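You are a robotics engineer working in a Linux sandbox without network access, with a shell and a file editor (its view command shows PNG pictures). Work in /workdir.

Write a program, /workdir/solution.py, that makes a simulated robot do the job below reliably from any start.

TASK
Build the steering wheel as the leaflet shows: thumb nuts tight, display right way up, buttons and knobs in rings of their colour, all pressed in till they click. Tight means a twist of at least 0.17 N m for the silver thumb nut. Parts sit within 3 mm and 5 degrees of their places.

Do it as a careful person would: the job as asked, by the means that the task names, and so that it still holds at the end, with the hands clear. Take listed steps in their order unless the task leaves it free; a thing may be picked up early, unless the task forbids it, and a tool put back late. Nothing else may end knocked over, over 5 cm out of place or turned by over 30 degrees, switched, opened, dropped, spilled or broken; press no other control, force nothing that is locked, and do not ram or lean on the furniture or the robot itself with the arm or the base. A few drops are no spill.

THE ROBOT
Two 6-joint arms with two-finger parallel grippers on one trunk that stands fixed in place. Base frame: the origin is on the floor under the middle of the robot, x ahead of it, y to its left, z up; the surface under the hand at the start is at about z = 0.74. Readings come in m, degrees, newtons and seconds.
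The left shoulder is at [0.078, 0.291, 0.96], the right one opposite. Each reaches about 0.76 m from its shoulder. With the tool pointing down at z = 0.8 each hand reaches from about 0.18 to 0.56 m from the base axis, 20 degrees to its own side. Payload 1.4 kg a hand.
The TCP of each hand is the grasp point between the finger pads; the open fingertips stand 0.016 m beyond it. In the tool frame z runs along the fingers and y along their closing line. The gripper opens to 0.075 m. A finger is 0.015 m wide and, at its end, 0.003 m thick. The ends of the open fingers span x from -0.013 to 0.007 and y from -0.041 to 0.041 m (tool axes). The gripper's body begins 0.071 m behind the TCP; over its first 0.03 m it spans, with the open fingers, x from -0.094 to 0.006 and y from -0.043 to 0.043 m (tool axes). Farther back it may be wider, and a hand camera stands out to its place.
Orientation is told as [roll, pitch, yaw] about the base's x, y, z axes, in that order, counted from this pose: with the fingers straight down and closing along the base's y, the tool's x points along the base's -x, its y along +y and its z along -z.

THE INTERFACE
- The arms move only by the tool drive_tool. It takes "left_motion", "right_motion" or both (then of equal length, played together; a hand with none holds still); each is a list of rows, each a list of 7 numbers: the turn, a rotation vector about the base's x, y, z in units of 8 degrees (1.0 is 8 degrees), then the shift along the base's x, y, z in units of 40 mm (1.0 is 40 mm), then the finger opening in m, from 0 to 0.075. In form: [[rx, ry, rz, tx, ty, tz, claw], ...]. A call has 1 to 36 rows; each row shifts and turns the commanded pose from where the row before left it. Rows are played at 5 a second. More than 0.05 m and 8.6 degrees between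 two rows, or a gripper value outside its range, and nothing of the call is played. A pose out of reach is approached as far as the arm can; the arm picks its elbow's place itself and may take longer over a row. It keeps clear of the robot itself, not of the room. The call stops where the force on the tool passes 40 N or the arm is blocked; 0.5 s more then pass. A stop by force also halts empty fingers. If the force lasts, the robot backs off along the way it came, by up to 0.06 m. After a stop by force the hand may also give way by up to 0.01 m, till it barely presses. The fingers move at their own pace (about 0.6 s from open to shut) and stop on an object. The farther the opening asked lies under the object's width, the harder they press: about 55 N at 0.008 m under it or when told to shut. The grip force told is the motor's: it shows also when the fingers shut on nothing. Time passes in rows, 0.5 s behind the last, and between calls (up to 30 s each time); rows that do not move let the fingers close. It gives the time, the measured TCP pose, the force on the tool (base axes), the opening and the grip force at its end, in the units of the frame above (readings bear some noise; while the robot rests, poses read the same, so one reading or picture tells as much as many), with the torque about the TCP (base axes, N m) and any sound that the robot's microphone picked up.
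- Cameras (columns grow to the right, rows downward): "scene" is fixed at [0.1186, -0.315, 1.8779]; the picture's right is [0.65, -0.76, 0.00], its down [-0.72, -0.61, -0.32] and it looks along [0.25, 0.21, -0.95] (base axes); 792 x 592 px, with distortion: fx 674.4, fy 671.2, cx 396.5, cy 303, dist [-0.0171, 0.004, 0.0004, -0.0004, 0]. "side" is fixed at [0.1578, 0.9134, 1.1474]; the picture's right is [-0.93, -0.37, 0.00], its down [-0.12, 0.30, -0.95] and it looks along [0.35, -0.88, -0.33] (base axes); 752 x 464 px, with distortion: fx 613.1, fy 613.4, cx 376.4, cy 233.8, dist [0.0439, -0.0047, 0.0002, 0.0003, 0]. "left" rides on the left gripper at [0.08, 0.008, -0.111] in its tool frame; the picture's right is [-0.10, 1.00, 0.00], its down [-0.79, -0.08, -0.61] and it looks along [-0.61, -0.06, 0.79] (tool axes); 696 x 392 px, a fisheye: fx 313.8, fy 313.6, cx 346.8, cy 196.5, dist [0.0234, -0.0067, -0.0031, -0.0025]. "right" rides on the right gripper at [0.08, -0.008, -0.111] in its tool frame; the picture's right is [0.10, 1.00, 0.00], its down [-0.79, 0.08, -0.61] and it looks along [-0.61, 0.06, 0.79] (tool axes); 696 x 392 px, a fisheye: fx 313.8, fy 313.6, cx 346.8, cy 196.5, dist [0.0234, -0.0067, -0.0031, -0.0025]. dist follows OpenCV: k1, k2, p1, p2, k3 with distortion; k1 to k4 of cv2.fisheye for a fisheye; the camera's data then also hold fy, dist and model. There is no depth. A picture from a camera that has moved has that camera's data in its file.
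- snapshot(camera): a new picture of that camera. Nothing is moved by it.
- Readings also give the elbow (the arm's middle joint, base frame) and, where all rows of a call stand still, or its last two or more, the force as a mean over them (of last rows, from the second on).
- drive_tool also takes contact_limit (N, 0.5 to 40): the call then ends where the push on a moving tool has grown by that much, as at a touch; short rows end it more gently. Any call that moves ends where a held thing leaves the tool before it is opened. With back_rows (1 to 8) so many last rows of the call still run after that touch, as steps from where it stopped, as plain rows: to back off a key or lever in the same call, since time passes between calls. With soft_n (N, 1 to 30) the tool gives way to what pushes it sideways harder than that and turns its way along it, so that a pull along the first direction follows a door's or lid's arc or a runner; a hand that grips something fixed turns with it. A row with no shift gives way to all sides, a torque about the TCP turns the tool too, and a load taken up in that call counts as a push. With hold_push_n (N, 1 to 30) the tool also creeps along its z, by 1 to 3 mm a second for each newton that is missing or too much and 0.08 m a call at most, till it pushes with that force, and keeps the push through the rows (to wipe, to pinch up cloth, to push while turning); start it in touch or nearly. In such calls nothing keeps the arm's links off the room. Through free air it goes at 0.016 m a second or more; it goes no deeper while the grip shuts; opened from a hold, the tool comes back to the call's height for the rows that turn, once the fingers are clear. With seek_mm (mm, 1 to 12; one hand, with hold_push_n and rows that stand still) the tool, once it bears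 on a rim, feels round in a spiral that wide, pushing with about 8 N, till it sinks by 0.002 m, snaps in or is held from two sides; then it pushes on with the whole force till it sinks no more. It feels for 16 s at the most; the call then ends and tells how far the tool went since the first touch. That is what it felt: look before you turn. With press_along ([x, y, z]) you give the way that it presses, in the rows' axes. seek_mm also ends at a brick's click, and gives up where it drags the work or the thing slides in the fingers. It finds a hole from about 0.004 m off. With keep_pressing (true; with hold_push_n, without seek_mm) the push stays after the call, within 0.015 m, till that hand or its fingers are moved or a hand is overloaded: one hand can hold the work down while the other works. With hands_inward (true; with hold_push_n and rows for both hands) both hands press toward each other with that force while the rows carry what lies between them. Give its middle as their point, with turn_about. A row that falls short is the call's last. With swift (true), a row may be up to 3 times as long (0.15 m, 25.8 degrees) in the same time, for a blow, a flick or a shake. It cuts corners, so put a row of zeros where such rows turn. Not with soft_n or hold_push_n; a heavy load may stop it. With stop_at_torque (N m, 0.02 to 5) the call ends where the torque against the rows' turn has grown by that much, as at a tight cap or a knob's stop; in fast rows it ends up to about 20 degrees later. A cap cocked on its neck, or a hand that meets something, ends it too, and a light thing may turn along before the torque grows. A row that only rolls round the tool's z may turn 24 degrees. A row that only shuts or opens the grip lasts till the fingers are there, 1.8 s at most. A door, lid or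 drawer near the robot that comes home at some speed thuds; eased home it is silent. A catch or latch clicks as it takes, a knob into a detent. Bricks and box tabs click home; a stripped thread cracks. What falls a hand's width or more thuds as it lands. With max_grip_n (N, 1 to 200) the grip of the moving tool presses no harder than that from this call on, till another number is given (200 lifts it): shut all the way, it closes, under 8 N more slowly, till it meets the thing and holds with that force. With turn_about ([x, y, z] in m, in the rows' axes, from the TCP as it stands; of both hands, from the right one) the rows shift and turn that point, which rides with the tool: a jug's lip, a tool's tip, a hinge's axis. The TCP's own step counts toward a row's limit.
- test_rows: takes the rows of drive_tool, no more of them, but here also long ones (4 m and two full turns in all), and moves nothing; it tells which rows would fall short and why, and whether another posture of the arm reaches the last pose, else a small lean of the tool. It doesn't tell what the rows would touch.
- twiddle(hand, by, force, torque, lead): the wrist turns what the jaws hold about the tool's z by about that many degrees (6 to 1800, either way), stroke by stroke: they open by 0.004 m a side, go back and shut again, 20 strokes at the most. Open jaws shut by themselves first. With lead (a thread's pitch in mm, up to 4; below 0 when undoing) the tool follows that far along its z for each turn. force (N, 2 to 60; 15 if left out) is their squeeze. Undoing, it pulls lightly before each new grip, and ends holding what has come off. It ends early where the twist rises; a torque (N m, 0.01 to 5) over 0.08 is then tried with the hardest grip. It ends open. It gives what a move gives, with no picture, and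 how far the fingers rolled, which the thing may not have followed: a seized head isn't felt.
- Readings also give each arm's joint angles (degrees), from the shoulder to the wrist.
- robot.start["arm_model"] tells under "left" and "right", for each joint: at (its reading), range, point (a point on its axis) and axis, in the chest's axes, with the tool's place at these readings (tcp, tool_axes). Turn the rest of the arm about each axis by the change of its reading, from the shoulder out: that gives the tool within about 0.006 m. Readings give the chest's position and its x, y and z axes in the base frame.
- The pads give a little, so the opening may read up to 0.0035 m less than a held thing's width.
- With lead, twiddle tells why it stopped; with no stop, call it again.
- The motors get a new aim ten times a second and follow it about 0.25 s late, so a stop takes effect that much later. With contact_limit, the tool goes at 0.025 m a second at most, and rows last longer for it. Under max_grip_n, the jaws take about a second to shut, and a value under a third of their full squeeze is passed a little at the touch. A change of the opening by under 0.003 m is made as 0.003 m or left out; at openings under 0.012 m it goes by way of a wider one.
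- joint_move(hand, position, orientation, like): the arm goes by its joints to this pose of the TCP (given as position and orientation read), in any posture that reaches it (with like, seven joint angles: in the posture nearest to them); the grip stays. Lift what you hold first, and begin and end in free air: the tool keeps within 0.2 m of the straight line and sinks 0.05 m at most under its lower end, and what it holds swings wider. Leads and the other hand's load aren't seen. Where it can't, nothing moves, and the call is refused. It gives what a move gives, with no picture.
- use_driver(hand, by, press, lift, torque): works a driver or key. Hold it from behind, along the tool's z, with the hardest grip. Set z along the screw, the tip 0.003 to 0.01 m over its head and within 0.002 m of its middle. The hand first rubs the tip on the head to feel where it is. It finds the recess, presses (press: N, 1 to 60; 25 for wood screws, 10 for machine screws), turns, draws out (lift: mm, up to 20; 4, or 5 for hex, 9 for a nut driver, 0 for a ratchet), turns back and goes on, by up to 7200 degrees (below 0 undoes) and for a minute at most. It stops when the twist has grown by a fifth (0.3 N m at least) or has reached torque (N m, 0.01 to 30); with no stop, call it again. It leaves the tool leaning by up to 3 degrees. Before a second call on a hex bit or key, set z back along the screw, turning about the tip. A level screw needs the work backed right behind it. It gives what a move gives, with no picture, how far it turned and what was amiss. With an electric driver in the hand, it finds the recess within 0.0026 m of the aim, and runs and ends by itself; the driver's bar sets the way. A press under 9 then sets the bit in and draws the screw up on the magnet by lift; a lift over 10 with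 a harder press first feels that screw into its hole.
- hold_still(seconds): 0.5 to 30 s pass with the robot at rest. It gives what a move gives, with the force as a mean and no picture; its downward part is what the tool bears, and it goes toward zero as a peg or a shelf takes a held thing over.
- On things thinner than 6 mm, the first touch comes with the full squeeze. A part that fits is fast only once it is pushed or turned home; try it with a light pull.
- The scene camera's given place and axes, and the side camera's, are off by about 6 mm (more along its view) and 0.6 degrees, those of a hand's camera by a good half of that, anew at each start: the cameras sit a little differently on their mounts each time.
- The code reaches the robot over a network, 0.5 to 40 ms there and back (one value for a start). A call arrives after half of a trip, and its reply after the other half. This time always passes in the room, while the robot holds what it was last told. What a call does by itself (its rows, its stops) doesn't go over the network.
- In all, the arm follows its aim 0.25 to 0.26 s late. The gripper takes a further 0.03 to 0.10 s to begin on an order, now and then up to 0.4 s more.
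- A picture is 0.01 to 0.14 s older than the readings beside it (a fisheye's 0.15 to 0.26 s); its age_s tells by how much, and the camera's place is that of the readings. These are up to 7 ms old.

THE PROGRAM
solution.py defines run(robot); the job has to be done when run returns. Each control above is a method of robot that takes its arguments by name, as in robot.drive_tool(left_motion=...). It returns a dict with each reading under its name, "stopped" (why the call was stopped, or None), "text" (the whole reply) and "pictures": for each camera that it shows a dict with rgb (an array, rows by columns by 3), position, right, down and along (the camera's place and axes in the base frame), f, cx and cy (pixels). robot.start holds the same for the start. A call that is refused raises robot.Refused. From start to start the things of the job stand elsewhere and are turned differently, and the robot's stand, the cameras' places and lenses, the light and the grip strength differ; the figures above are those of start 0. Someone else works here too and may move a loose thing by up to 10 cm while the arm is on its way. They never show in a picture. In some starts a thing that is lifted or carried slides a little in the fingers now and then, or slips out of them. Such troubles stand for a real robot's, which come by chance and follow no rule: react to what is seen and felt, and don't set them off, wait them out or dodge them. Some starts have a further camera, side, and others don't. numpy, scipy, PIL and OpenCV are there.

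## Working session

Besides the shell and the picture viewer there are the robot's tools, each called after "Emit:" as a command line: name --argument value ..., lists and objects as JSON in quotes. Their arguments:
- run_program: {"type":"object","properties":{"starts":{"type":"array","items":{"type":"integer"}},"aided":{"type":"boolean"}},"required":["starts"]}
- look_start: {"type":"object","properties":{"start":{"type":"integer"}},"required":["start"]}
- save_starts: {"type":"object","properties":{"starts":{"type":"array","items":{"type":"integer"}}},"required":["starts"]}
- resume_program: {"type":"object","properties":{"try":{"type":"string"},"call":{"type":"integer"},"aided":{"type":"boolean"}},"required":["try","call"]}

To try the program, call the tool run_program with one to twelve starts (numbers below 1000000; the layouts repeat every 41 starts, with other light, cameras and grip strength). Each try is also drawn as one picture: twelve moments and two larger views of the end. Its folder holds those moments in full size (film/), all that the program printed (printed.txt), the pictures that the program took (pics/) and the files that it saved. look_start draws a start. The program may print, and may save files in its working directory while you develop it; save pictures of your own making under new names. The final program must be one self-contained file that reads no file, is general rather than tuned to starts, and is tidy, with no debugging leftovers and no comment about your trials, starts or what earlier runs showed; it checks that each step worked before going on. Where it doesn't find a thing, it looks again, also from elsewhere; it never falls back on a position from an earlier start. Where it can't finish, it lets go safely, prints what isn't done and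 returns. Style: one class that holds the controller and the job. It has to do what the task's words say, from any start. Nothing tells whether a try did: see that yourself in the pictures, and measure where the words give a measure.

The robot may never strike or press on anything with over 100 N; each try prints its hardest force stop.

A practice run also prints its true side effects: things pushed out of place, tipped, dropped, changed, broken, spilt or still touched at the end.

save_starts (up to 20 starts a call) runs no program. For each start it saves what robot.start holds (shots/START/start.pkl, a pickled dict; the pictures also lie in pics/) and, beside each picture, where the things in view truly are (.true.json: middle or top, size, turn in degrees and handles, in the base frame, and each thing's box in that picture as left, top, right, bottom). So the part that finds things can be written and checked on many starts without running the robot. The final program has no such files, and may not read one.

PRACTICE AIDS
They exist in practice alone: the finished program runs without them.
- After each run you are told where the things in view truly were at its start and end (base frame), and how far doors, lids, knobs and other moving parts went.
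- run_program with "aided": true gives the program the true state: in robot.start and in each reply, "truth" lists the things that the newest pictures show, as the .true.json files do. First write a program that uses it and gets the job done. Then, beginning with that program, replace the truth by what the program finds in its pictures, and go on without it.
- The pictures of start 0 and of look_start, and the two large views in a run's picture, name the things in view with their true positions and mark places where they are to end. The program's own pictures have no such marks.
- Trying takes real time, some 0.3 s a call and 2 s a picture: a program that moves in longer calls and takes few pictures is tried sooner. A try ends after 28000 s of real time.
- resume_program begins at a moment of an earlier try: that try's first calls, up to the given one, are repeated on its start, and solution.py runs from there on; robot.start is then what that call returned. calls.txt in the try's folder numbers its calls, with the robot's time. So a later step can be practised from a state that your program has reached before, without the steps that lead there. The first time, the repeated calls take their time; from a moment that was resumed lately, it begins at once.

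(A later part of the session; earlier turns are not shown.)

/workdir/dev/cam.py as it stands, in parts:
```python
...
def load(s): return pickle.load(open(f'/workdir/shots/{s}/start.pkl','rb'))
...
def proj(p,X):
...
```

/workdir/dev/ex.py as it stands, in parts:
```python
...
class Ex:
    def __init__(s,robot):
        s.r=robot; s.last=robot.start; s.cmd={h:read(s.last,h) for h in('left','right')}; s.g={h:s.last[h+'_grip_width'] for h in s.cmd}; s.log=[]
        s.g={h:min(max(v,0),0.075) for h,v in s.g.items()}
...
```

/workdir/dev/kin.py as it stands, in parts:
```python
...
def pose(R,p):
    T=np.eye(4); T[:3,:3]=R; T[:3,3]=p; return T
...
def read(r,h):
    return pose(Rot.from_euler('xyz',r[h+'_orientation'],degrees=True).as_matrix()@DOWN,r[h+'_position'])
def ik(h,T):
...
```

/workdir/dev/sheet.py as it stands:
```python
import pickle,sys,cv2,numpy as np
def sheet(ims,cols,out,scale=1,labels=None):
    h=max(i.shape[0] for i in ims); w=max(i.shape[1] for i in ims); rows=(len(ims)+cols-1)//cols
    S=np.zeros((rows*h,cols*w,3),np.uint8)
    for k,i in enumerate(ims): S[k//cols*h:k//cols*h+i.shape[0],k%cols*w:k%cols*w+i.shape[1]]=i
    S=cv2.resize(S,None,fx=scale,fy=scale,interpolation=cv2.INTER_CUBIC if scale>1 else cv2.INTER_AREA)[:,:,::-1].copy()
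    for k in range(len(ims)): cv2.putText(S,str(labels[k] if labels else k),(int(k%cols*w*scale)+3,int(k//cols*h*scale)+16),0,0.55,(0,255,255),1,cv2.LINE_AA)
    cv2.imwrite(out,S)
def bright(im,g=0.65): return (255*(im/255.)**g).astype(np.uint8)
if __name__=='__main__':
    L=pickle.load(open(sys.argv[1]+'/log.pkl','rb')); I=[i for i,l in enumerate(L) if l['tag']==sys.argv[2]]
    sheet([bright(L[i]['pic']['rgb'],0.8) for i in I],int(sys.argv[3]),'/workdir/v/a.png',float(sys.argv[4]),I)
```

View /workdir/v/b.png

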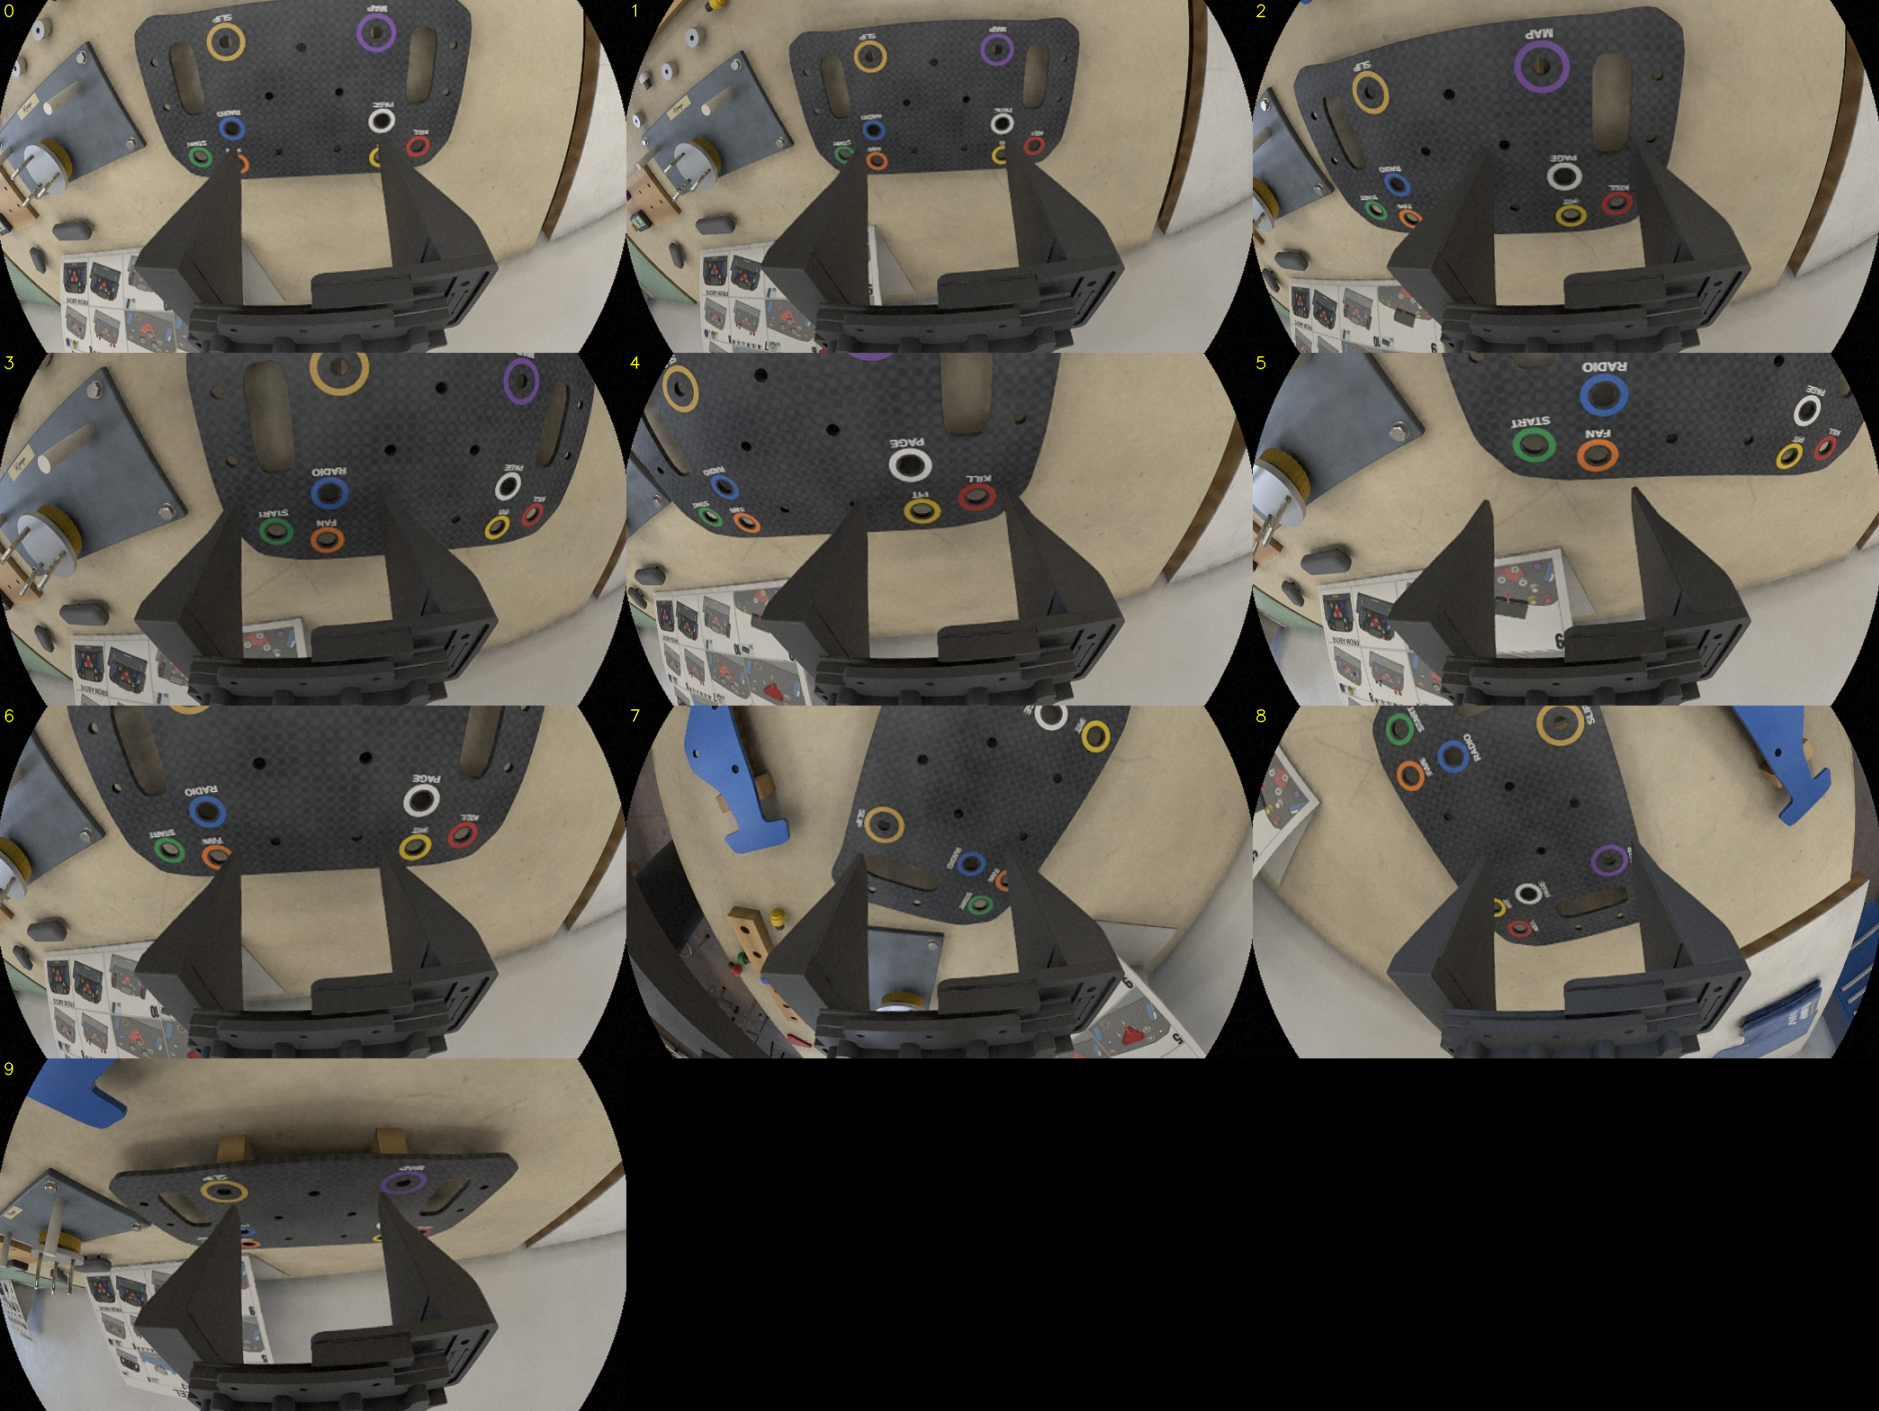

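View /workdir/v/a.png

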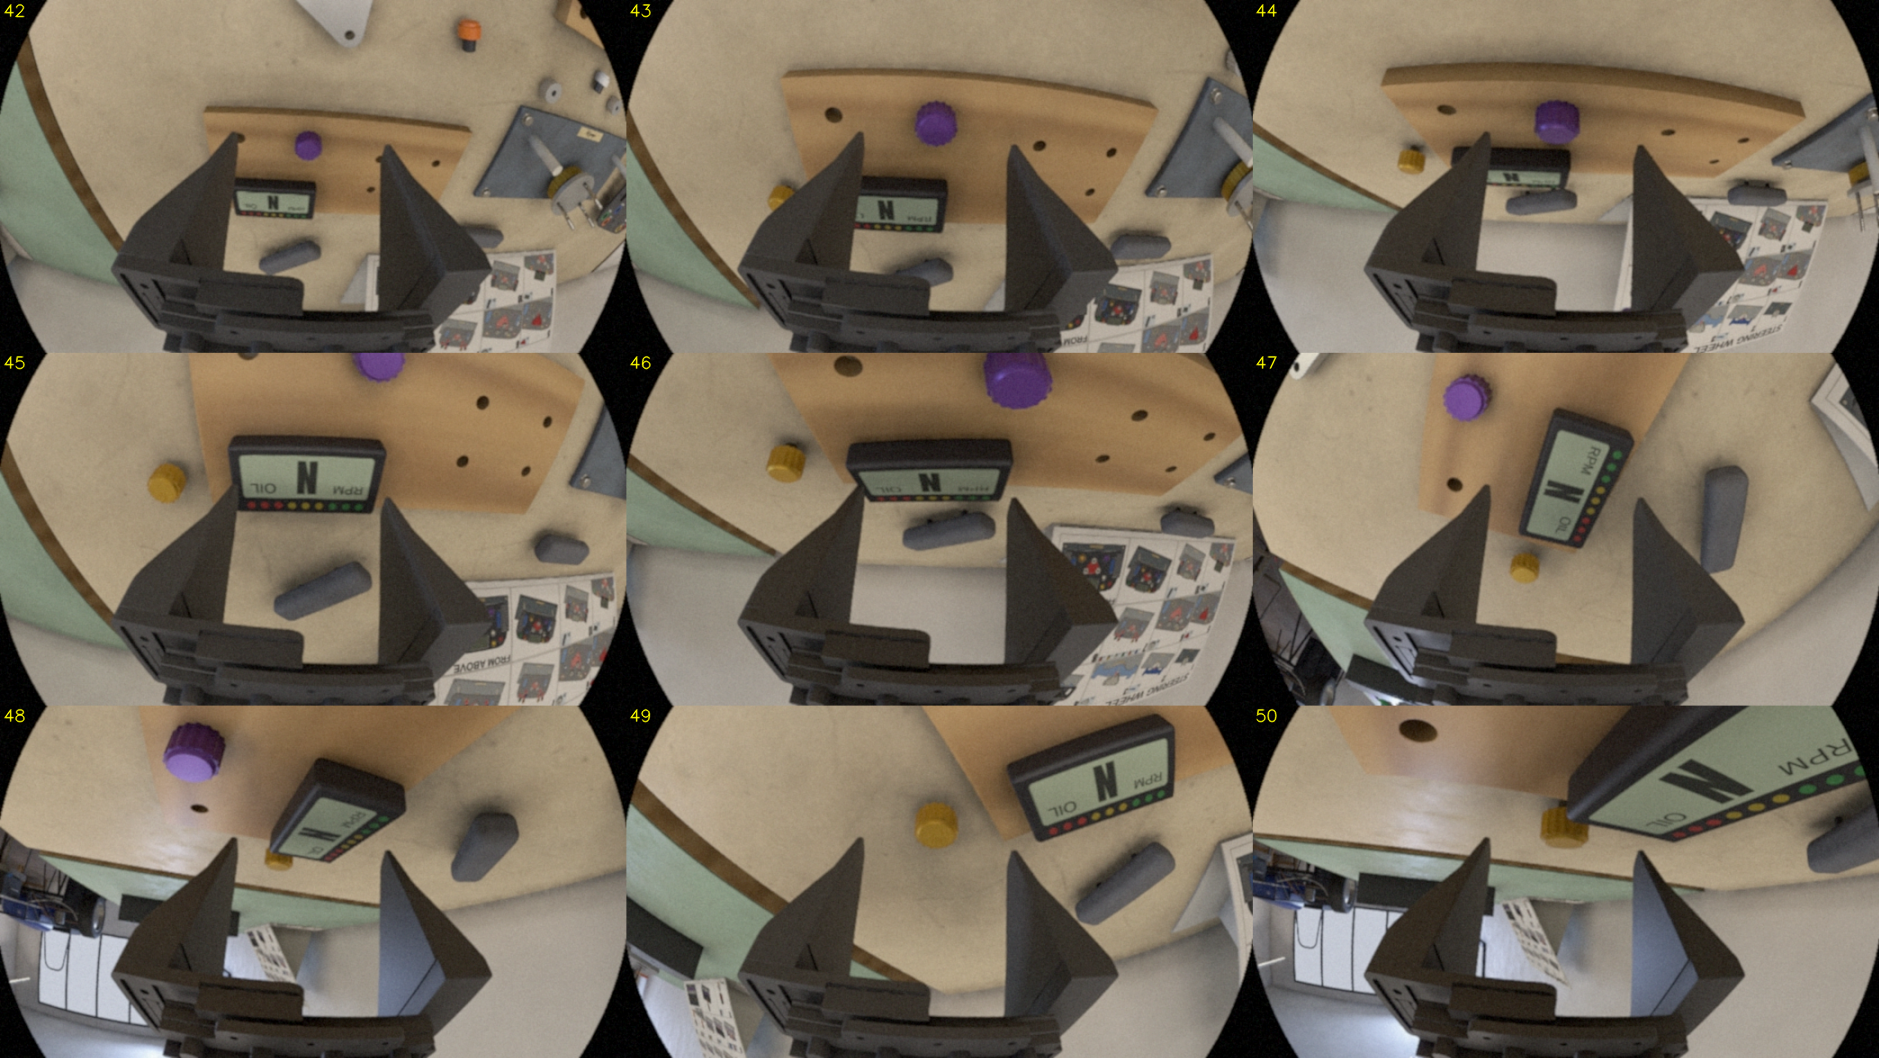

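```bash
cd /workdir/dev; cat > s2.py <<'E'
from sheet import *
L=pickle.load(open('../runs/007_start0/log.pkl','rb'))
print([(i,l['tag']) for i,l in enumerate(L)])
I=[i for i,l in enumerate(L) if l['tag'] in('btn','grip')]
sheet([bright(L[i]['pic']['rgb'][40:260,200:500],0.8) for i in I],4,'../v/a.png',1.55,I)
L6=pickle.load(open('../runs/006_start0/log.pkl','rb'))
I=[i for i,l in enumerate(L6) if l['tag']=='leaf']
sheet([bright(L6[i]['pic']['rgb'][::-1,::-1][70:392,120:580],0.9) for i in (I[0],I[2])],2,'../v/b.png',2,I)
E
python3 s2.py
```

```text
[(0, 'wheel'), (1, 'wheel'), (2, 'wheel'), (3, 'wheel'), (4, 'wheel'), (5, 'wheel'), (6, 'wheel'), (7, 'wheel'), (8, 'wheel'), (9, 'wheel'), (10, 'bar'), (11, 'bar'), (12, 'bar'), (13, 'bar'), (14, 'bar'), (15, 'bar'), (16, 'bar'), (17, 'jig'), (18, 'jig'), (19, 'jig'), (20, 'jig'), (21, 'btn'), (22, 'btn'), (23, 'btn'), (24, 'btn'), (25, 'btn'), (26, 'btn'), (27, 'jig'), (28, 'jig'), (29, 'jig'), (30, 'jig'), (31, 'jig'), (32, 'jig'), (33, 'jig'), (34, 'tri'), (35, 'tri'), (36, 'tri'), (37, 'tri'), (38, 'tri'), (39, 'tri'), (40, 'tri'), (41, 'tri'), (42, 'disp'), (43, 'disp'), (44, 'disp'), (45, 'disp'), (46, 'disp'), (47, 'disp'), (48, 'disp'), (49, 'disp'), (50, 'disp'), (51, 'grip'), (52, 'grip'), (53, 'grip'), (54, 'grip'), (55, 'grip'), (56, 'grip')]
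```

View /workdir/v/a.png

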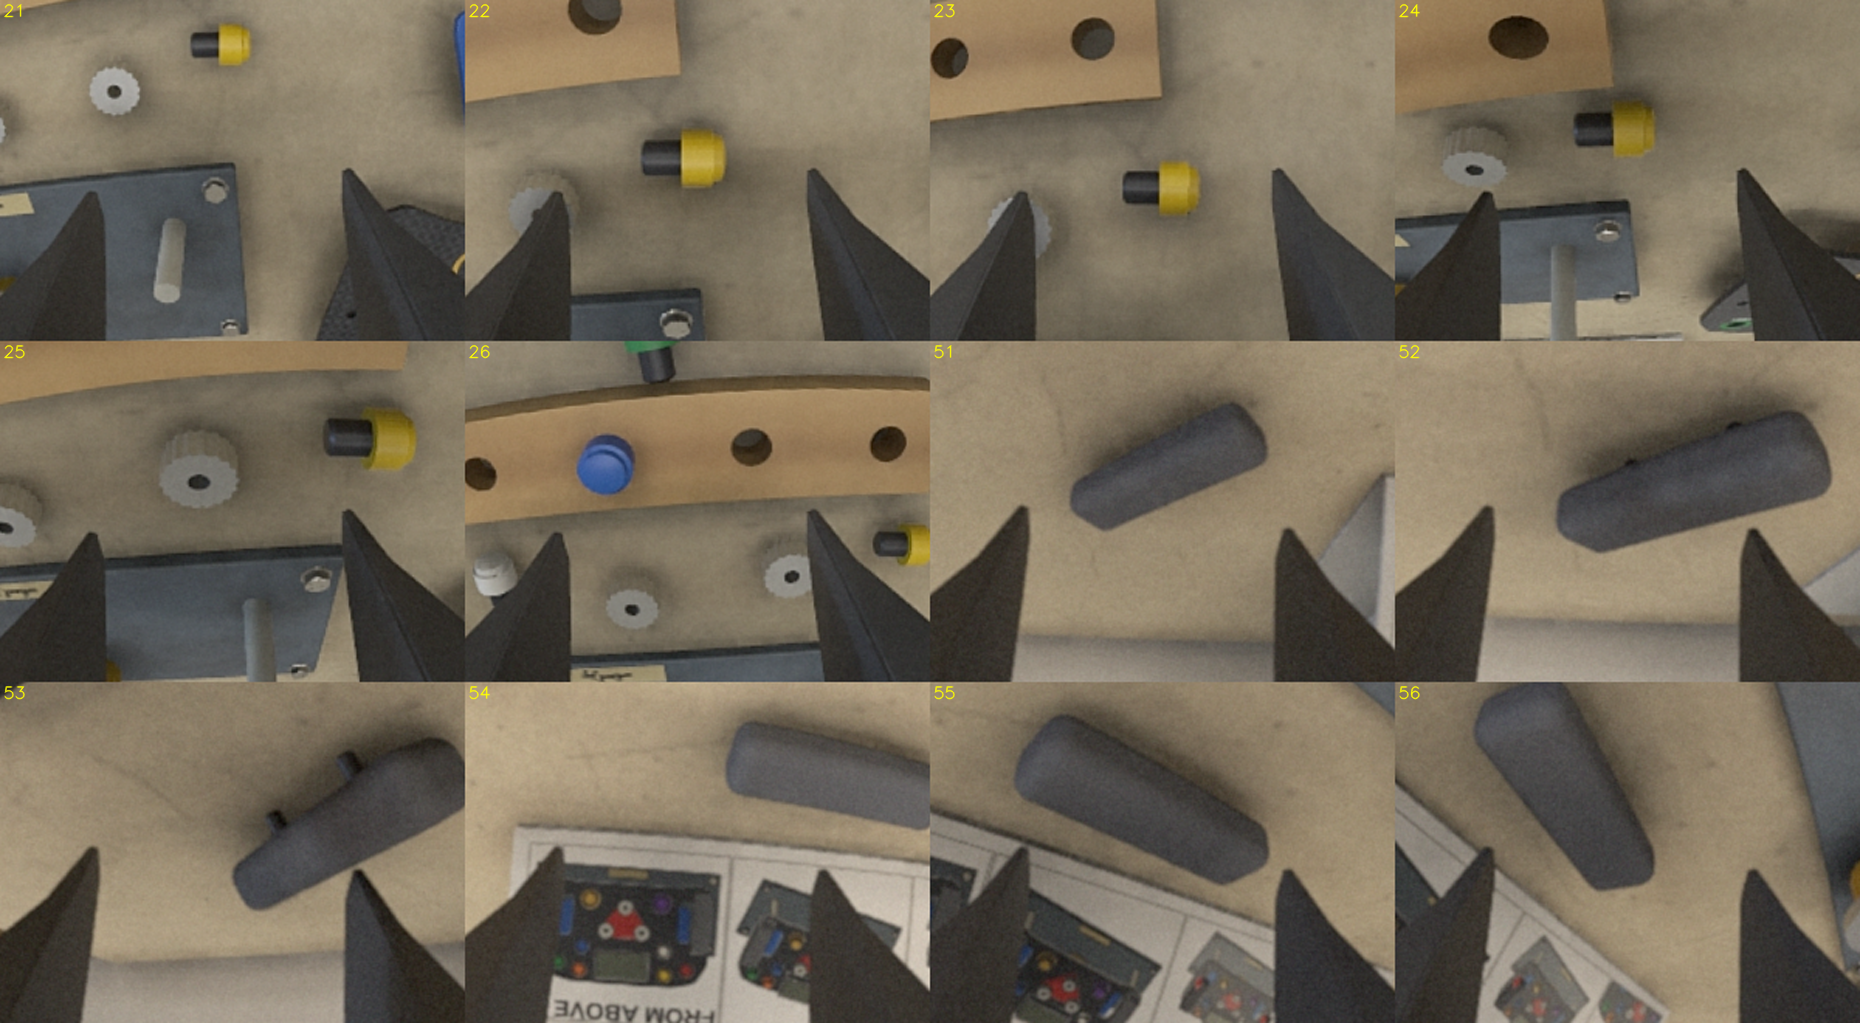

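View /workdir/v/b.png

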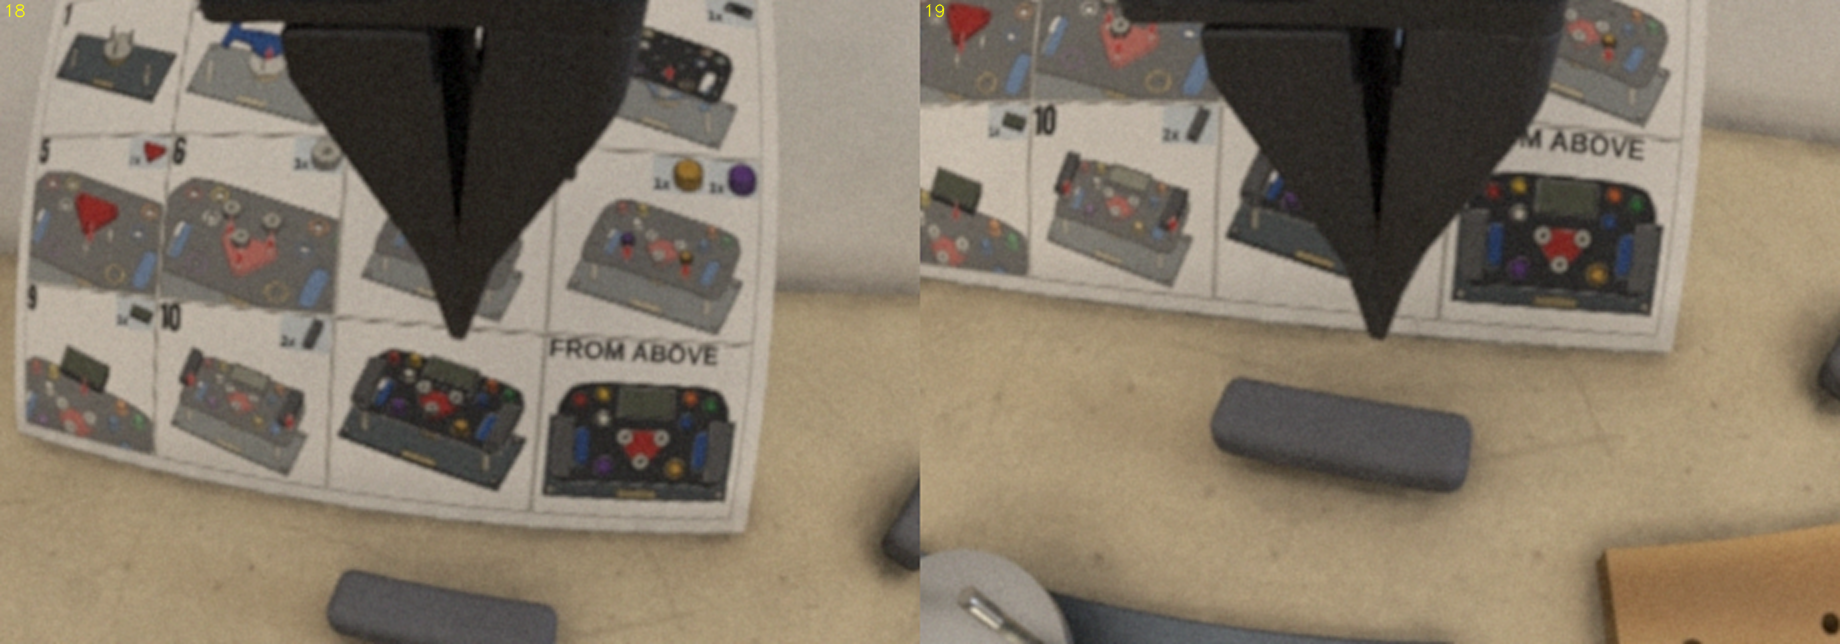

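```bash
cd /workdir/dev; cat > g2.py <<'E'
from cam import *; from kin import *; from sheet import *
L=pickle.load(open('../runs/007_start0/log.pkl','rb'))
def plan(p,T,z,ra,rb,res=0.0003,grid=0.01,g=0.7):
    A=np.arange(*ra,res);B=np.arange(rb[1],rb[0],-res)
    X=np.stack([*np.meshgrid(A,B),np.full((len(B),len(A)),z)],-1)
    uv=proj(p,X@T[:3,:3].T+T[:3,3]).astype(np.float32)
    im=bright(cv2.remap(p['rgb'],uv[...,0],uv[...,1],cv2.INTER_CUBIC),g).copy()
    if grid:
      for v in np.arange(np.ceil(ra[0]/grid)*grid,ra[1],grid):
        for w in np.arange(np.ceil(rb[0]/grid)*grid,rb[1],grid):
            big=abs(v/.05-round(v/.05))+abs(w/.05-round(w/.05))<1e-6
            cv2.circle(im,(round((v-ra[0])/res),round((rb[1]-w)/res)),(4 if abs(v)+abs(w)<1e-6 else 2) if big else 0,(255,0,0),-1)
    return im
if __name__=='__main__':
    ims=[plan(L[1]['pic'],pose(rz(-104),(0.522,0.268,0.766)),0,(-.15,.15),(-.1,.1),res=1/3000),
    plan(L[13]['pic'],pose(rz(-74),(0.327,0.292,0.766)),0,(-.15,.15),(-.1,.1),res=1/3000),
    plan(L[27]['pic'],pose(rz(-90),(0.45,-0.035,0.746)),0,(-.15,.15),(-.1,.1),res=1/3000),
    np.vstack([np.hstack([plan(L[36]['pic'],pose(rz(-5),(0.337,-0.379,0.754)),0,(-.05,.05),(-.05,.05),res=1/3000),plan(L[41]['pic'],pose(rz(-53),(0.229,-0.356,0.748)),0,(-.05,.05),(-.05,.05),res=1/3000),plan(L[45]['pic'],pose(rz(-90),(0.527,-0.415,0.768)),0,(-.05,.05),(-.05,.05),res=1/3000)]),
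    plan(L[26]['pic'],pose(rz(-90),(0.288,-0.045,0.756)),0,(-.15,.15),(-.05,.05),res=1/3000)])]
    sheet(ims,2,'../v/a.png')
E
python3 g2.py
```

```text
(no output)
```

View /workdir/v/a.png

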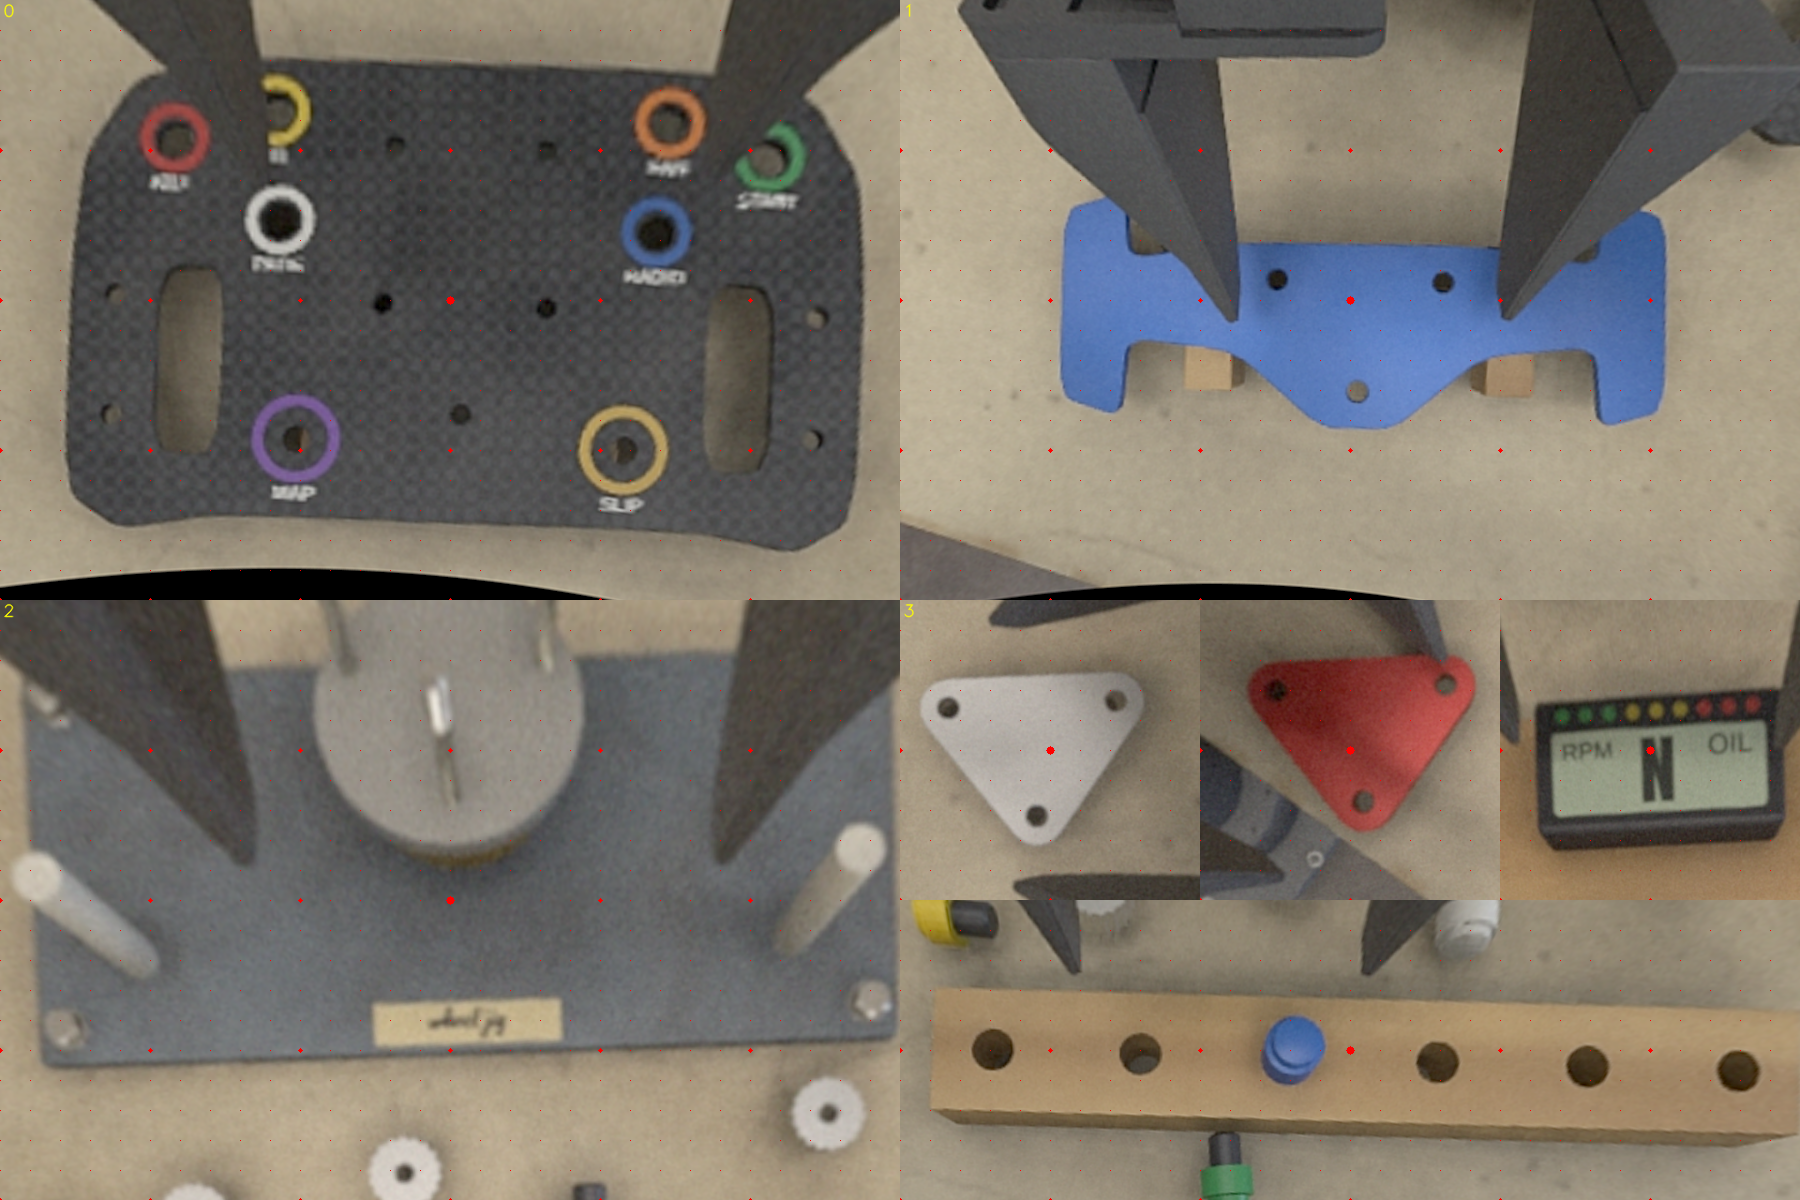

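```bash
mkdir -p /workdir/src; cd /workdir/src; cat > p1_geom.py <<'E'
"""Builds the steering wheel of the leaflet with two soft arms and their hand cameras."""
import itertools
import math

import cv2
import numpy as np
from scipy.spatial import ConvexHull
from scipy.spatial.transform import Rotation

MM = 0.001
UP = np.array([0.0, 0.0, 1.0])
HANDS = ("left", "right")


# ---------------------------------------------------------------- poses

def turn(vector):
    """The rotation matrix of a rotation vector in radians."""
    return cv2.Rodrigues(np.asarray(vector, float).reshape(3, 1))[0]


def turn_of(matrix):
    return Rotation.from_matrix(matrix[:3, :3]).as_rotvec()


def pose(position=(0, 0, 0), matrix=None):
    result = np.eye(4)
    result[:3, 3] = position
    if matrix is not None:
        result[:3, :3] = matrix
    return result


def shift(x=0.0, y=0.0, z=0.0):
    return pose((x, y, z))


def spin(axis, degrees):
    """A pose that only turns, about the axis "x", "y" or "z"."""
    return pose(matrix=turn(np.eye(3)["xyz".index(axis)] * math.radians(degrees)))


def inverse(T):
    return pose(-T[:3, :3].T @ T[:3, 3], T[:3, :3].T)


def carry(T, points):
    return np.asarray(points, float) @ T[:3, :3].T + T[:3, 3]


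def nudge(T, step):
    """The pose T shifted by step[:3] and turned about its own origin by step[3:]."""
    return pose(T[:3, 3] + step[:3], turn(step[3:]) @ T[:3, :3])


def step_between(A, B):
    """The step that nudges A to B."""
    return np.r_[B[:3, 3] - A[:3, 3], turn_of(B[:3, :3] @ A[:3, :3].T)]


def heading(vector):
    return math.degrees(math.atan2(vector[1], vector[0]))


def wrap(degrees, period=360.0):
    return (degrees + period / 2) % period - period / 2


def unit(v):
    return v / (np.linalg.norm(v, axis=-1, keepdims=True) + 1e-12)
E
cat > p3_vision.py <<'E'


# ---------------------------------------------------------------- pictures

def to_pixels(picture, points):
    """Pixels of points that are given in the camera's frame."""
    x, y, z = np.moveaxis(np.asarray(points, float), -1, 0)
    k = picture.get("dist", np.zeros(5))
    if picture.get("model") == "fisheye":
        radius = np.hypot(x, y) + 1e-12
        angle = np.minimum(np.arctan2(radius, z), 1.45)
        a2 = angle * angle
        scale = angle * (1 + a2 * (k[0] + a2 * (k[1] + a2 * (k[2] + a2 * k[3])))) / radius
        u, v = x * scale, y * scale
    else:
        a, b = x / np.maximum(z, 1e-3), y / np.maximum(z, 1e-3)
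        r2 = np.minimum(a * a + b * b, 2.0)
        scale = 1 + r2 * (k[0] + r2 * (k[1] + r2 * k[4]))
        u = a * scale + 2 * k[2] * a * b + k[3] * (r2 + 2 * a * a)
        v = b * scale + k[2] * (r2 + 2 * b * b) + 2 * k[3] * a * b
    return np.stack([picture["f"] * u + picture["cx"], picture.get("fy", picture["f"]) * v + picture["cy"]], -1)


def told_camera(picture):
    return pose(picture["position"], np.array([picture["right"], picture["down"], picture["along"]], float).T)


def in_picture(picture, pixels, border=3):
    rows, columns = picture["rgb"].shape[:2]
    u, v = pixels[..., 0], pixels[..., 1]
    inside = (u > border) & (v > border) & (u < columns - 1 - border) & (v < rows - 1 - border)
    if picture.get("model") == "fisheye":
        inside &= np.hypot(u - picture["cx"], v - picture["cy"]) < 0.485 * columns - border
    return inside


def sample(image, pixels):
    flat = pixels.reshape(pixels.shape[0], -1, 2).astype(np.float32)
    values = cv2.remap(image, flat[..., 0], flat[..., 1], cv2.INTER_LINEAR, borderMode=cv2.BORDER_REPLICATE)
    return values.reshape(pixels.shape[:-1] + image.shape[2:])


def along_loop(loop, spacing):
    """Evenly spaced points on a closed polygon, and their directions."""
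    edges = np.roll(loop, -1, axis=0) - loop
    lengths = np.linalg.norm(edges, axis=1)
    ends = np.cumsum(lengths)
    count = max(int(ends[-1] / spacing), 8)
    run = (np.arange(count) + 0.5) * ends[-1] / count
    which = np.searchsorted(ends, run)
    directions = edges[which] / lengths[which, None]
    return loop[which] + directions * (run - ends[which] + lengths[which])[:, None], directions


def hidden(eye, points, planes, margin):
    """Which points lie behind the convex solid with these planes, grown by margin."""
    room = margin - planes[:, :3] @ eye - planes[:, 3]
    slope = (points - eye) @ planes[:, :3].T
    with np.errstate(divide="ignore", invalid="ignore"):
        crossing = room / slope
    enter = np.where(slope < 0, crossing, 0.0).max(1)
    leave = np.where(slope >= 0, crossing, np.inf).min(1)
    distance = np.linalg.norm(points - eye, axis=1)
    return (enter < leave) & (enter < 1 - 2.5 * max(margin, 0) / distance)


def visible_edges(shape, eye):
    """Points on the edges of a shape that an eye (in its frame) sees: place, direction and contrast."""
    found = []
    for feature in shape:
        kind, corners = feature["kind"], feature["points"]
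        if feature["contrast"] is None:
            continue
        spacing = np.linalg.norm(corners.mean(0) - eye) * feature["spacing"]
        if kind == "solid":
            look = unit(corners.mean(0) - eye)
            across = unit(np.cross(look, np.eye(3)[np.argmin(abs(look))]))
            rays = corners - eye
            flat = np.stack([rays @ across, rays @ np.cross(across, look)], 1) / np.maximum(rays @ look, 1e-3)[:, None]
            points, directions = along_loop(corners[ConvexHull(flat).vertices], spacing)
        else:
            points, directions = along_loop(corners, spacing)
            if eye[2] < corners[0, 2]:
                continue
            if kind == "wall":
                facing = np.einsum("ij,ij->i", np.cross(directions, UP), eye - points) > 0
                points = points - np.outer(facing * feature["depth"], UP)
        keep = np.ones(len(points), bool)
        for other in shape:
            if other["kind"] == "solid" and other is not feature:
                keep &= ~hidden(eye, points, other["planes"], -0.4 * MM)
        found.append((points[keep], directions[keep], np.tile(feature["contrast"], (keep.sum(), 1))))
    if not found:
        return np.zeros((0, 3)), np.zeros((0, 3)), np.zeros((0, 3))
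    return tuple(np.concatenate(column) for column in zip(*found))


def edge_table(view, shape, T, screens, reach):
    """Searches across each visible edge of a shape at pose T for steps of the expected contrast.

    Gives how each edge point moves across its edge with the pose (pixels), and the offsets and
    weights of the steps that were found.
    """
    picture, to_camera = view["picture"], inverse(view["camera"])
    eye = view["camera"][:3, 3]
    points, directions, contrast = visible_edges(shape, carry(inverse(T), eye))
    points, directions = carry(T, points), directions @ T[:3, :3].T
    pixels = to_pixels(picture, carry(to_camera, points))
    keep = in_picture(picture, pixels, 4)
    for planes in itertools.chain(view["screens"], screens):
        keep &= ~hidden(eye, points, planes, 1.2 * MM)
    points, directions, contrast, pixels = points[keep], directions[keep], contrast[keep], pixels[keep]
    if len(points) < 6:
        return None
    rate = np.stack([to_pixels(picture, carry(to_camera, points + 1e-5 * axis)) - pixels for axis in np.eye(3)], 2) / 1e-5
    tangent = unit(np.einsum("ijk,ik->ij", rate, directions))
    outward = np.stack([-tangent[:, 1], tangent[:, 0]], 1)
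    push = np.einsum("ij,ijk->ik", outward, rate)
    jacobian = np.hstack([push, np.cross(points - T[:3, 3], push)])
    run = np.arange(-reach - 2, reach + 3)
    spots = pixels[:, None] + run[None, :, None] * outward[:, None]
    colours = sum(sample(view["image"], spots + side * tangent[:, None]) for side in (-1.2, 0, 1.2)) / 3
    steepness = np.linalg.norm(colours[:, 2:] - colours[:, :-2], axis=2)
    before, here, after = steepness[:, :-2], steepness[:, 1:-1], steepness[:, 2:]
    peak = (here > before) & (here >= after) & in_picture(picture, spots[:, 2:-2], 2)
    offsets = run[2:-2] + np.clip(0.5 * (before - after) / np.minimum(before - 2 * here + after, -1e-9), -0.5, 0.5)
    logs = np.log(colours ** (1 / GAMMA) + 0.04)
    strength = np.einsum("ijk,ik->ij", logs[:, :-4] - logs[:, 4:], contrast)
    weights = peak * np.clip(1.4 * strength - 0.4, 0, 1)
    return {"jacobian": jacobian, "offsets": offsets, "weights": weights, "points": points,
            "pixels": pixels, "outward": outward, "keep": keep}


def settle_edges(table, prior, lag, widths):
    """The pose step that lays the edges on their likeliest steps, in ever narrower windows."""
    jacobian, step = table["jacobian"], np.zeros(6)
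    for width in widths:
        misses = table["offsets"] - (jacobian @ step)[:, None]
        belief = table["weights"] * np.exp(-0.5 * (misses / width) ** 2)
        total = belief.sum(1)
        trust = total / (total + 0.15)
        aims = (belief * table["offsets"]).sum(1) / (total + 1e-9)
        weight = trust / max(width, 1.0) ** 2
        information = jacobian.T @ (jacobian * weight[:, None])
        step = np.linalg.solve(information + prior, jacobian.T @ (weight * aims) + prior @ lag)
    return step, information, trust


def fit_shape(view, shape, T, spread, screens=(), reach=8, start=None):
    """Fits a shape to a picture; T is where it is expected, and spread the covariance of that.

    Gives the pose, what the picture tells of it, and the share of the edge points that were found.
    """
    prior = np.linalg.inv(spread)
    fitted = T if start is None else start
    for span in (reach, max(reach // 2, 3), 3):
        table = edge_table(view, shape, fitted, screens, span)
        if table is None:
            return {"pose": T, "information": np.zeros((6, 6)), "share": 0.0, "count": 0}
        widths = np.geomspace(max(span / 2.5, 0.8), 0.8, 6)
        step, information, trust = settle_edges(table, prior, step_between(fitted, T), widths)
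        fitted = nudge(fitted, step)
    return {"pose": fitted, "information": information, "share": float(trust.mean() / 0.85), "count": len(trust)}


GAMMA = 1.0


def make_view(picture, camera, screens=()):
    """A picture with its camera's pose and the solids that stand in its way."""
    image = (np.asarray(picture["rgb"], np.float32) / 255) ** GAMMA
    return {"picture": picture, "camera": camera, "screens": list(screens), "image": cv2.GaussianBlur(image, (0, 0), 0.6)}
E
cat > p2_prims.py <<'E'


# ---------------------------------------------------------------- shapes (given in mm)

def circle(x, y, radius, count=20):
    angles = np.arange(count) * 2 * math.pi / count
    return np.stack([x + radius * np.cos(angles), y + radius * np.sin(angles)], 1)


def rounded(corners, radius, count=16):
    """The outline around circles at these corners, anticlockwise."""
    points = np.concatenate([circle(x, y, radius, count) for x, y in corners])
    return points[ConvexHull(points).vertices]


def rectangle(x0, x1, y0, y1):
    return np.array([(x0, y0), (x1, y0), (x1, y1), (x0, y1)], float)


def mirrored(right_half):
    half = np.array(right_half, float)
    return np.concatenate([half, half[::-1] * (-1, 1)])


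def at_height(outline, z):
    return np.column_stack([outline, np.full(len(outline), z)])


def mark(outline, z, contrast, spacing=0.012):
    """A level edge that shows all round. Contrast weighs the logarithms of red, green and blue:
    the sum is about 1 or more higher inside the outline than outside."""
    return {"kind": "mark", "points": at_height(outline, z) * MM, "contrast": contrast, "spacing": spacing}


def wall(outline, z0, z1, contrast, spacing=0.02):
    """The silhouette of a flat piece of any outline."""
    return {**mark(outline, z1, contrast, spacing), "kind": "wall", "depth": (z1 - z0) * MM}


def solid(points, contrast=None, spacing=0.012):
    """A convex body: it hides what is behind it, and with a contrast its silhouette is an edge."""
    points = np.asarray(points, float) * MM
    planes = np.unique(ConvexHull(points).equations.round(9), axis=0)
    return {"kind": "solid", "points": points, "planes": planes, "contrast": contrast, "spacing": spacing}


def prism(outline, z0, z1, contrast=None, spacing=0.012):
    return solid(np.concatenate([at_height(outline, z0), at_height(outline, z1)]), contrast, spacing)


def moved_planes(T, planes):
    normals = planes[:, :3] @ T[:3, :3].T
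    return np.column_stack([normals, planes[:, 3] - normals @ T[:3, 3]])


def moved_shape(T, shape):
    return [{**feature, "points": carry(T, feature["points"]),
             **({"planes": moved_planes(T, feature["planes"])} if "planes" in feature else {})} for feature in shape]


def screens_of(shape, T):
    return [moved_planes(T, feature["planes"]) for feature in shape if feature["kind"] == "solid"]
E
cd ../dev; cat > core.py <<'E'
import pickle,sys
for f in ('p1_geom','p2_prims','p3_vision'): exec(compile(open(f'/workdir/src/{f}.py').read(),f,'exec'))
from sheet import sheet,bright
DOWN=np.diag([-1.,1.,-1.])
def read(r,h): return pose(r[h+'_position'],Rotation.from_euler('xyz',r[h+'_orientation'],degrees=True).as_matrix()@DOWN)
def gripper(w,g=0.0):
    S=[]
    for s in (1,-1):
        h=w*500
        P=[(7,0,16),(-4,0,16),(7,2.5,16),(-4,2.5,16),(7,0,-62),(7,30,-62),(-75,0,-62),(-75,28,-62)]
        S.append(solid([(x,s*(y+h),z) for x,y,z in P]))
    S.append(prism(rectangle(-94,12,-70,70),-90,-56))
    return S
def hview(l,camera=None):
    p=l['pic']; C=told_camera(p); U,_,V=np.linalg.svd(C[:3,:3]); C[:3,:3]=U@V
    if l['cam'] not in HANDS: return make_view(p,C)
    T=read(l['read'],l['cam'])
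    if camera is not None: T=camera@inverse(C)@T; C=camera
    return make_view(p,C,screens_of(gripper(l['read'][l['cam']+'_grip_width']),T))
def draw(view,shape,T,screens=(),k=2,im=None,crop=False):
    if im is None: im=cv2.resize(bright(view['picture']['rgb'],.8),None,fx=k,fy=k,interpolation=cv2.INTER_CUBIC)
    t=edge_table(view,shape,T,screens,3)
    if t is None: return im
    ok=(t['weights']*np.exp(-.5*(t['offsets']/.8)**2)).sum(1)>.2
    for p,o in zip(t['pixels'],ok): cv2.circle(im,tuple(np.round(((p+.5)*k-.5)*8).astype(int)),8,(0,255,0) if o else (255,0,255),-1,cv2.LINE_AA,3)
    if crop:
        c=(t['pixels'].min(0)+t['pixels'].max(0))/2*k; im=cv2.getRectSubPix(im,(crop,crop),tuple(map(float,c)))
    return im
def cov(*s): 
    s=np.array(s,float); return np.diag(np.r_[s[:3]*MM,np.radians(s[3:])]**2)
def learn(build,par,free,obs,iters=4,spread=None,verbose=True,wpar=None):
    """obs: list of [view, T_expected, T_fit]; joint refinement of the dimensions"""
    for it in range(iters):
        shape=build(par); alt=[build({**par,k:par[k]+1e-4}) for k in free]
        H=np.eye(len(free))*0.05; g=np.zeros(len(free)); rs=[]
        for o in obs:
            view,T0,T=o[:3]; sp=spread if len(o)<4 else o[3]
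            f=fit_shape(view,shape,T0,sp,reach=6 if it<2 else 4,start=T); T=o[2]=f['pose']
            t=edge_table(view,shape,T,(),4)
            if t is None: continue
            w=1.8 if it<iters-3 else 1.0
            b=t['weights']*np.exp(-.5*(t['offsets']/w)**2); tot=b.sum(1); tr=tot/(tot+.15); r=(b*t['offsets']).sum(1)/(tot+1e-9)
            eye=carry(inverse(T),view['camera'][:3,3]); P0=visible_edges(shape,eye)[0]; Jp=np.zeros((len(r),len(free)))
            for j,a in enumerate(alt):
                P1=visible_edges(a,eye)[0]
                if P1.shape!=P0.shape: continue
                d=(P1-P0)[t['keep']]@T[:3,:3].T/1e-4; d[np.linalg.norm(d,axis=1)>0.02]=0
                Jp[:,j]=(d*t['jacobian'][:,:3]).sum(1)
            J=t['jacobian']; pri=np.linalg.inv(sp); A=J.T@(J*tr[:,None])+pri; B=J.T@(Jp*tr[:,None]); ga=J.T@(tr*r)+pri@step_between(T,T0)
            H+=Jp.T@(Jp*tr[:,None])-B.T@np.linalg.solve(A,B); g+=Jp.T@(tr*r)-B.T@np.linalg.solve(A,ga); rs.append((np.sqrt((tr*r*r).sum()/tr.sum()),f['share']))
        d=np.linalg.solve(H,g)
        for k,x in zip(free,d): par[k]+=x
    if verbose:
        print('rms,share',np.round(np.mean(rs,0),3),'min share',np.round(np.min(rs,0)[1],2)); sd=np.sqrt(np.diag(np.linalg.inv(H)))
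        print(' '.join(f'{k}={par[k]:.2f}({s:.2f})' for k,s in zip(free,sd)))
    return par
E
cat > lw.py <<'E'
from core import *
L=pickle.load(open('../runs/007_start0/log.pkl','rb'))
R=turn([0,0,math.radians(2.1)])[:2,:2]
def mm(px): return (R@((np.array(px)-[463.5,333])*[1,-1]/3))
for n,p in dict(red=(174,137),yel=(276,108),white=(280,219),org=(670,123),blue=(657,231),green=(770,158),purple=(296,438),gold=(623,450),d1=(395,147),d2=(547,150),g1=(116,293),g2=(111,413),g3=(818,318),g4=(812,439)).items(): print(n,mm(p).round(1))
print([tuple(mm(p).round(1)) for p in [(460,520),(600,526),(700,533),(760,547),(795,551),(820,542),(845,520),(855,490),(863,380),(863,260),(858,190),(845,145),(815,105),(770,80),(720,73),(600,67)]])
print([tuple(mm(p).round(1)) for p in [(706,300),(725,285),(755,287),(772,305),(772,400),(765,460),(748,472),(720,470),(705,450)]])
E
python3 lw.py | sed 's/np.float64//g'
```

```text
red [-98.8  61.8]
yel [-65.2  72.7]
white [-62.5  35.7]
org [66.2 72.5]
blue [63.2 36.3]
green [100.  62.]
purple [-54.5 -37. ]
gold [ 54.6 -37. ]
d1 [-25.1  61.1]
d2 [25.6 62. ]
g1 [-116.2    9.1]
g2 [-116.4  -31. ]
g3 [117.9   9.3]
g4 [117.4 -31.1]
[((1.1), (-62.3)), ((47.8), (-62.6)), ((81.2), (-63.7)), ((101.4), (-67.7)), ((113.1), (-68.6)), ((121.3), (-65.3)), ((129.4), (-57.6)), ((132.3), (-47.5)), ((133.7), (-10.8)), ((132.2), (29.2)), ((129.7), (52.5)), ((124.8), (67.3)), ((114.3), (80.2)), ((99.0), (88.0)), ((82.3), (89.7)), ((42.2), (90.3))]
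[((80.4), (14.0)), ((86.5), (19.2)), ((96.5), (18.9)), ((102.4), (13.1)), ((103.6), (-18.6)), ((102.0), (-38.6)), ((96.5), (-42.8)), ((87.1), (-42.5)), ((81.9), (-36.0))]
```

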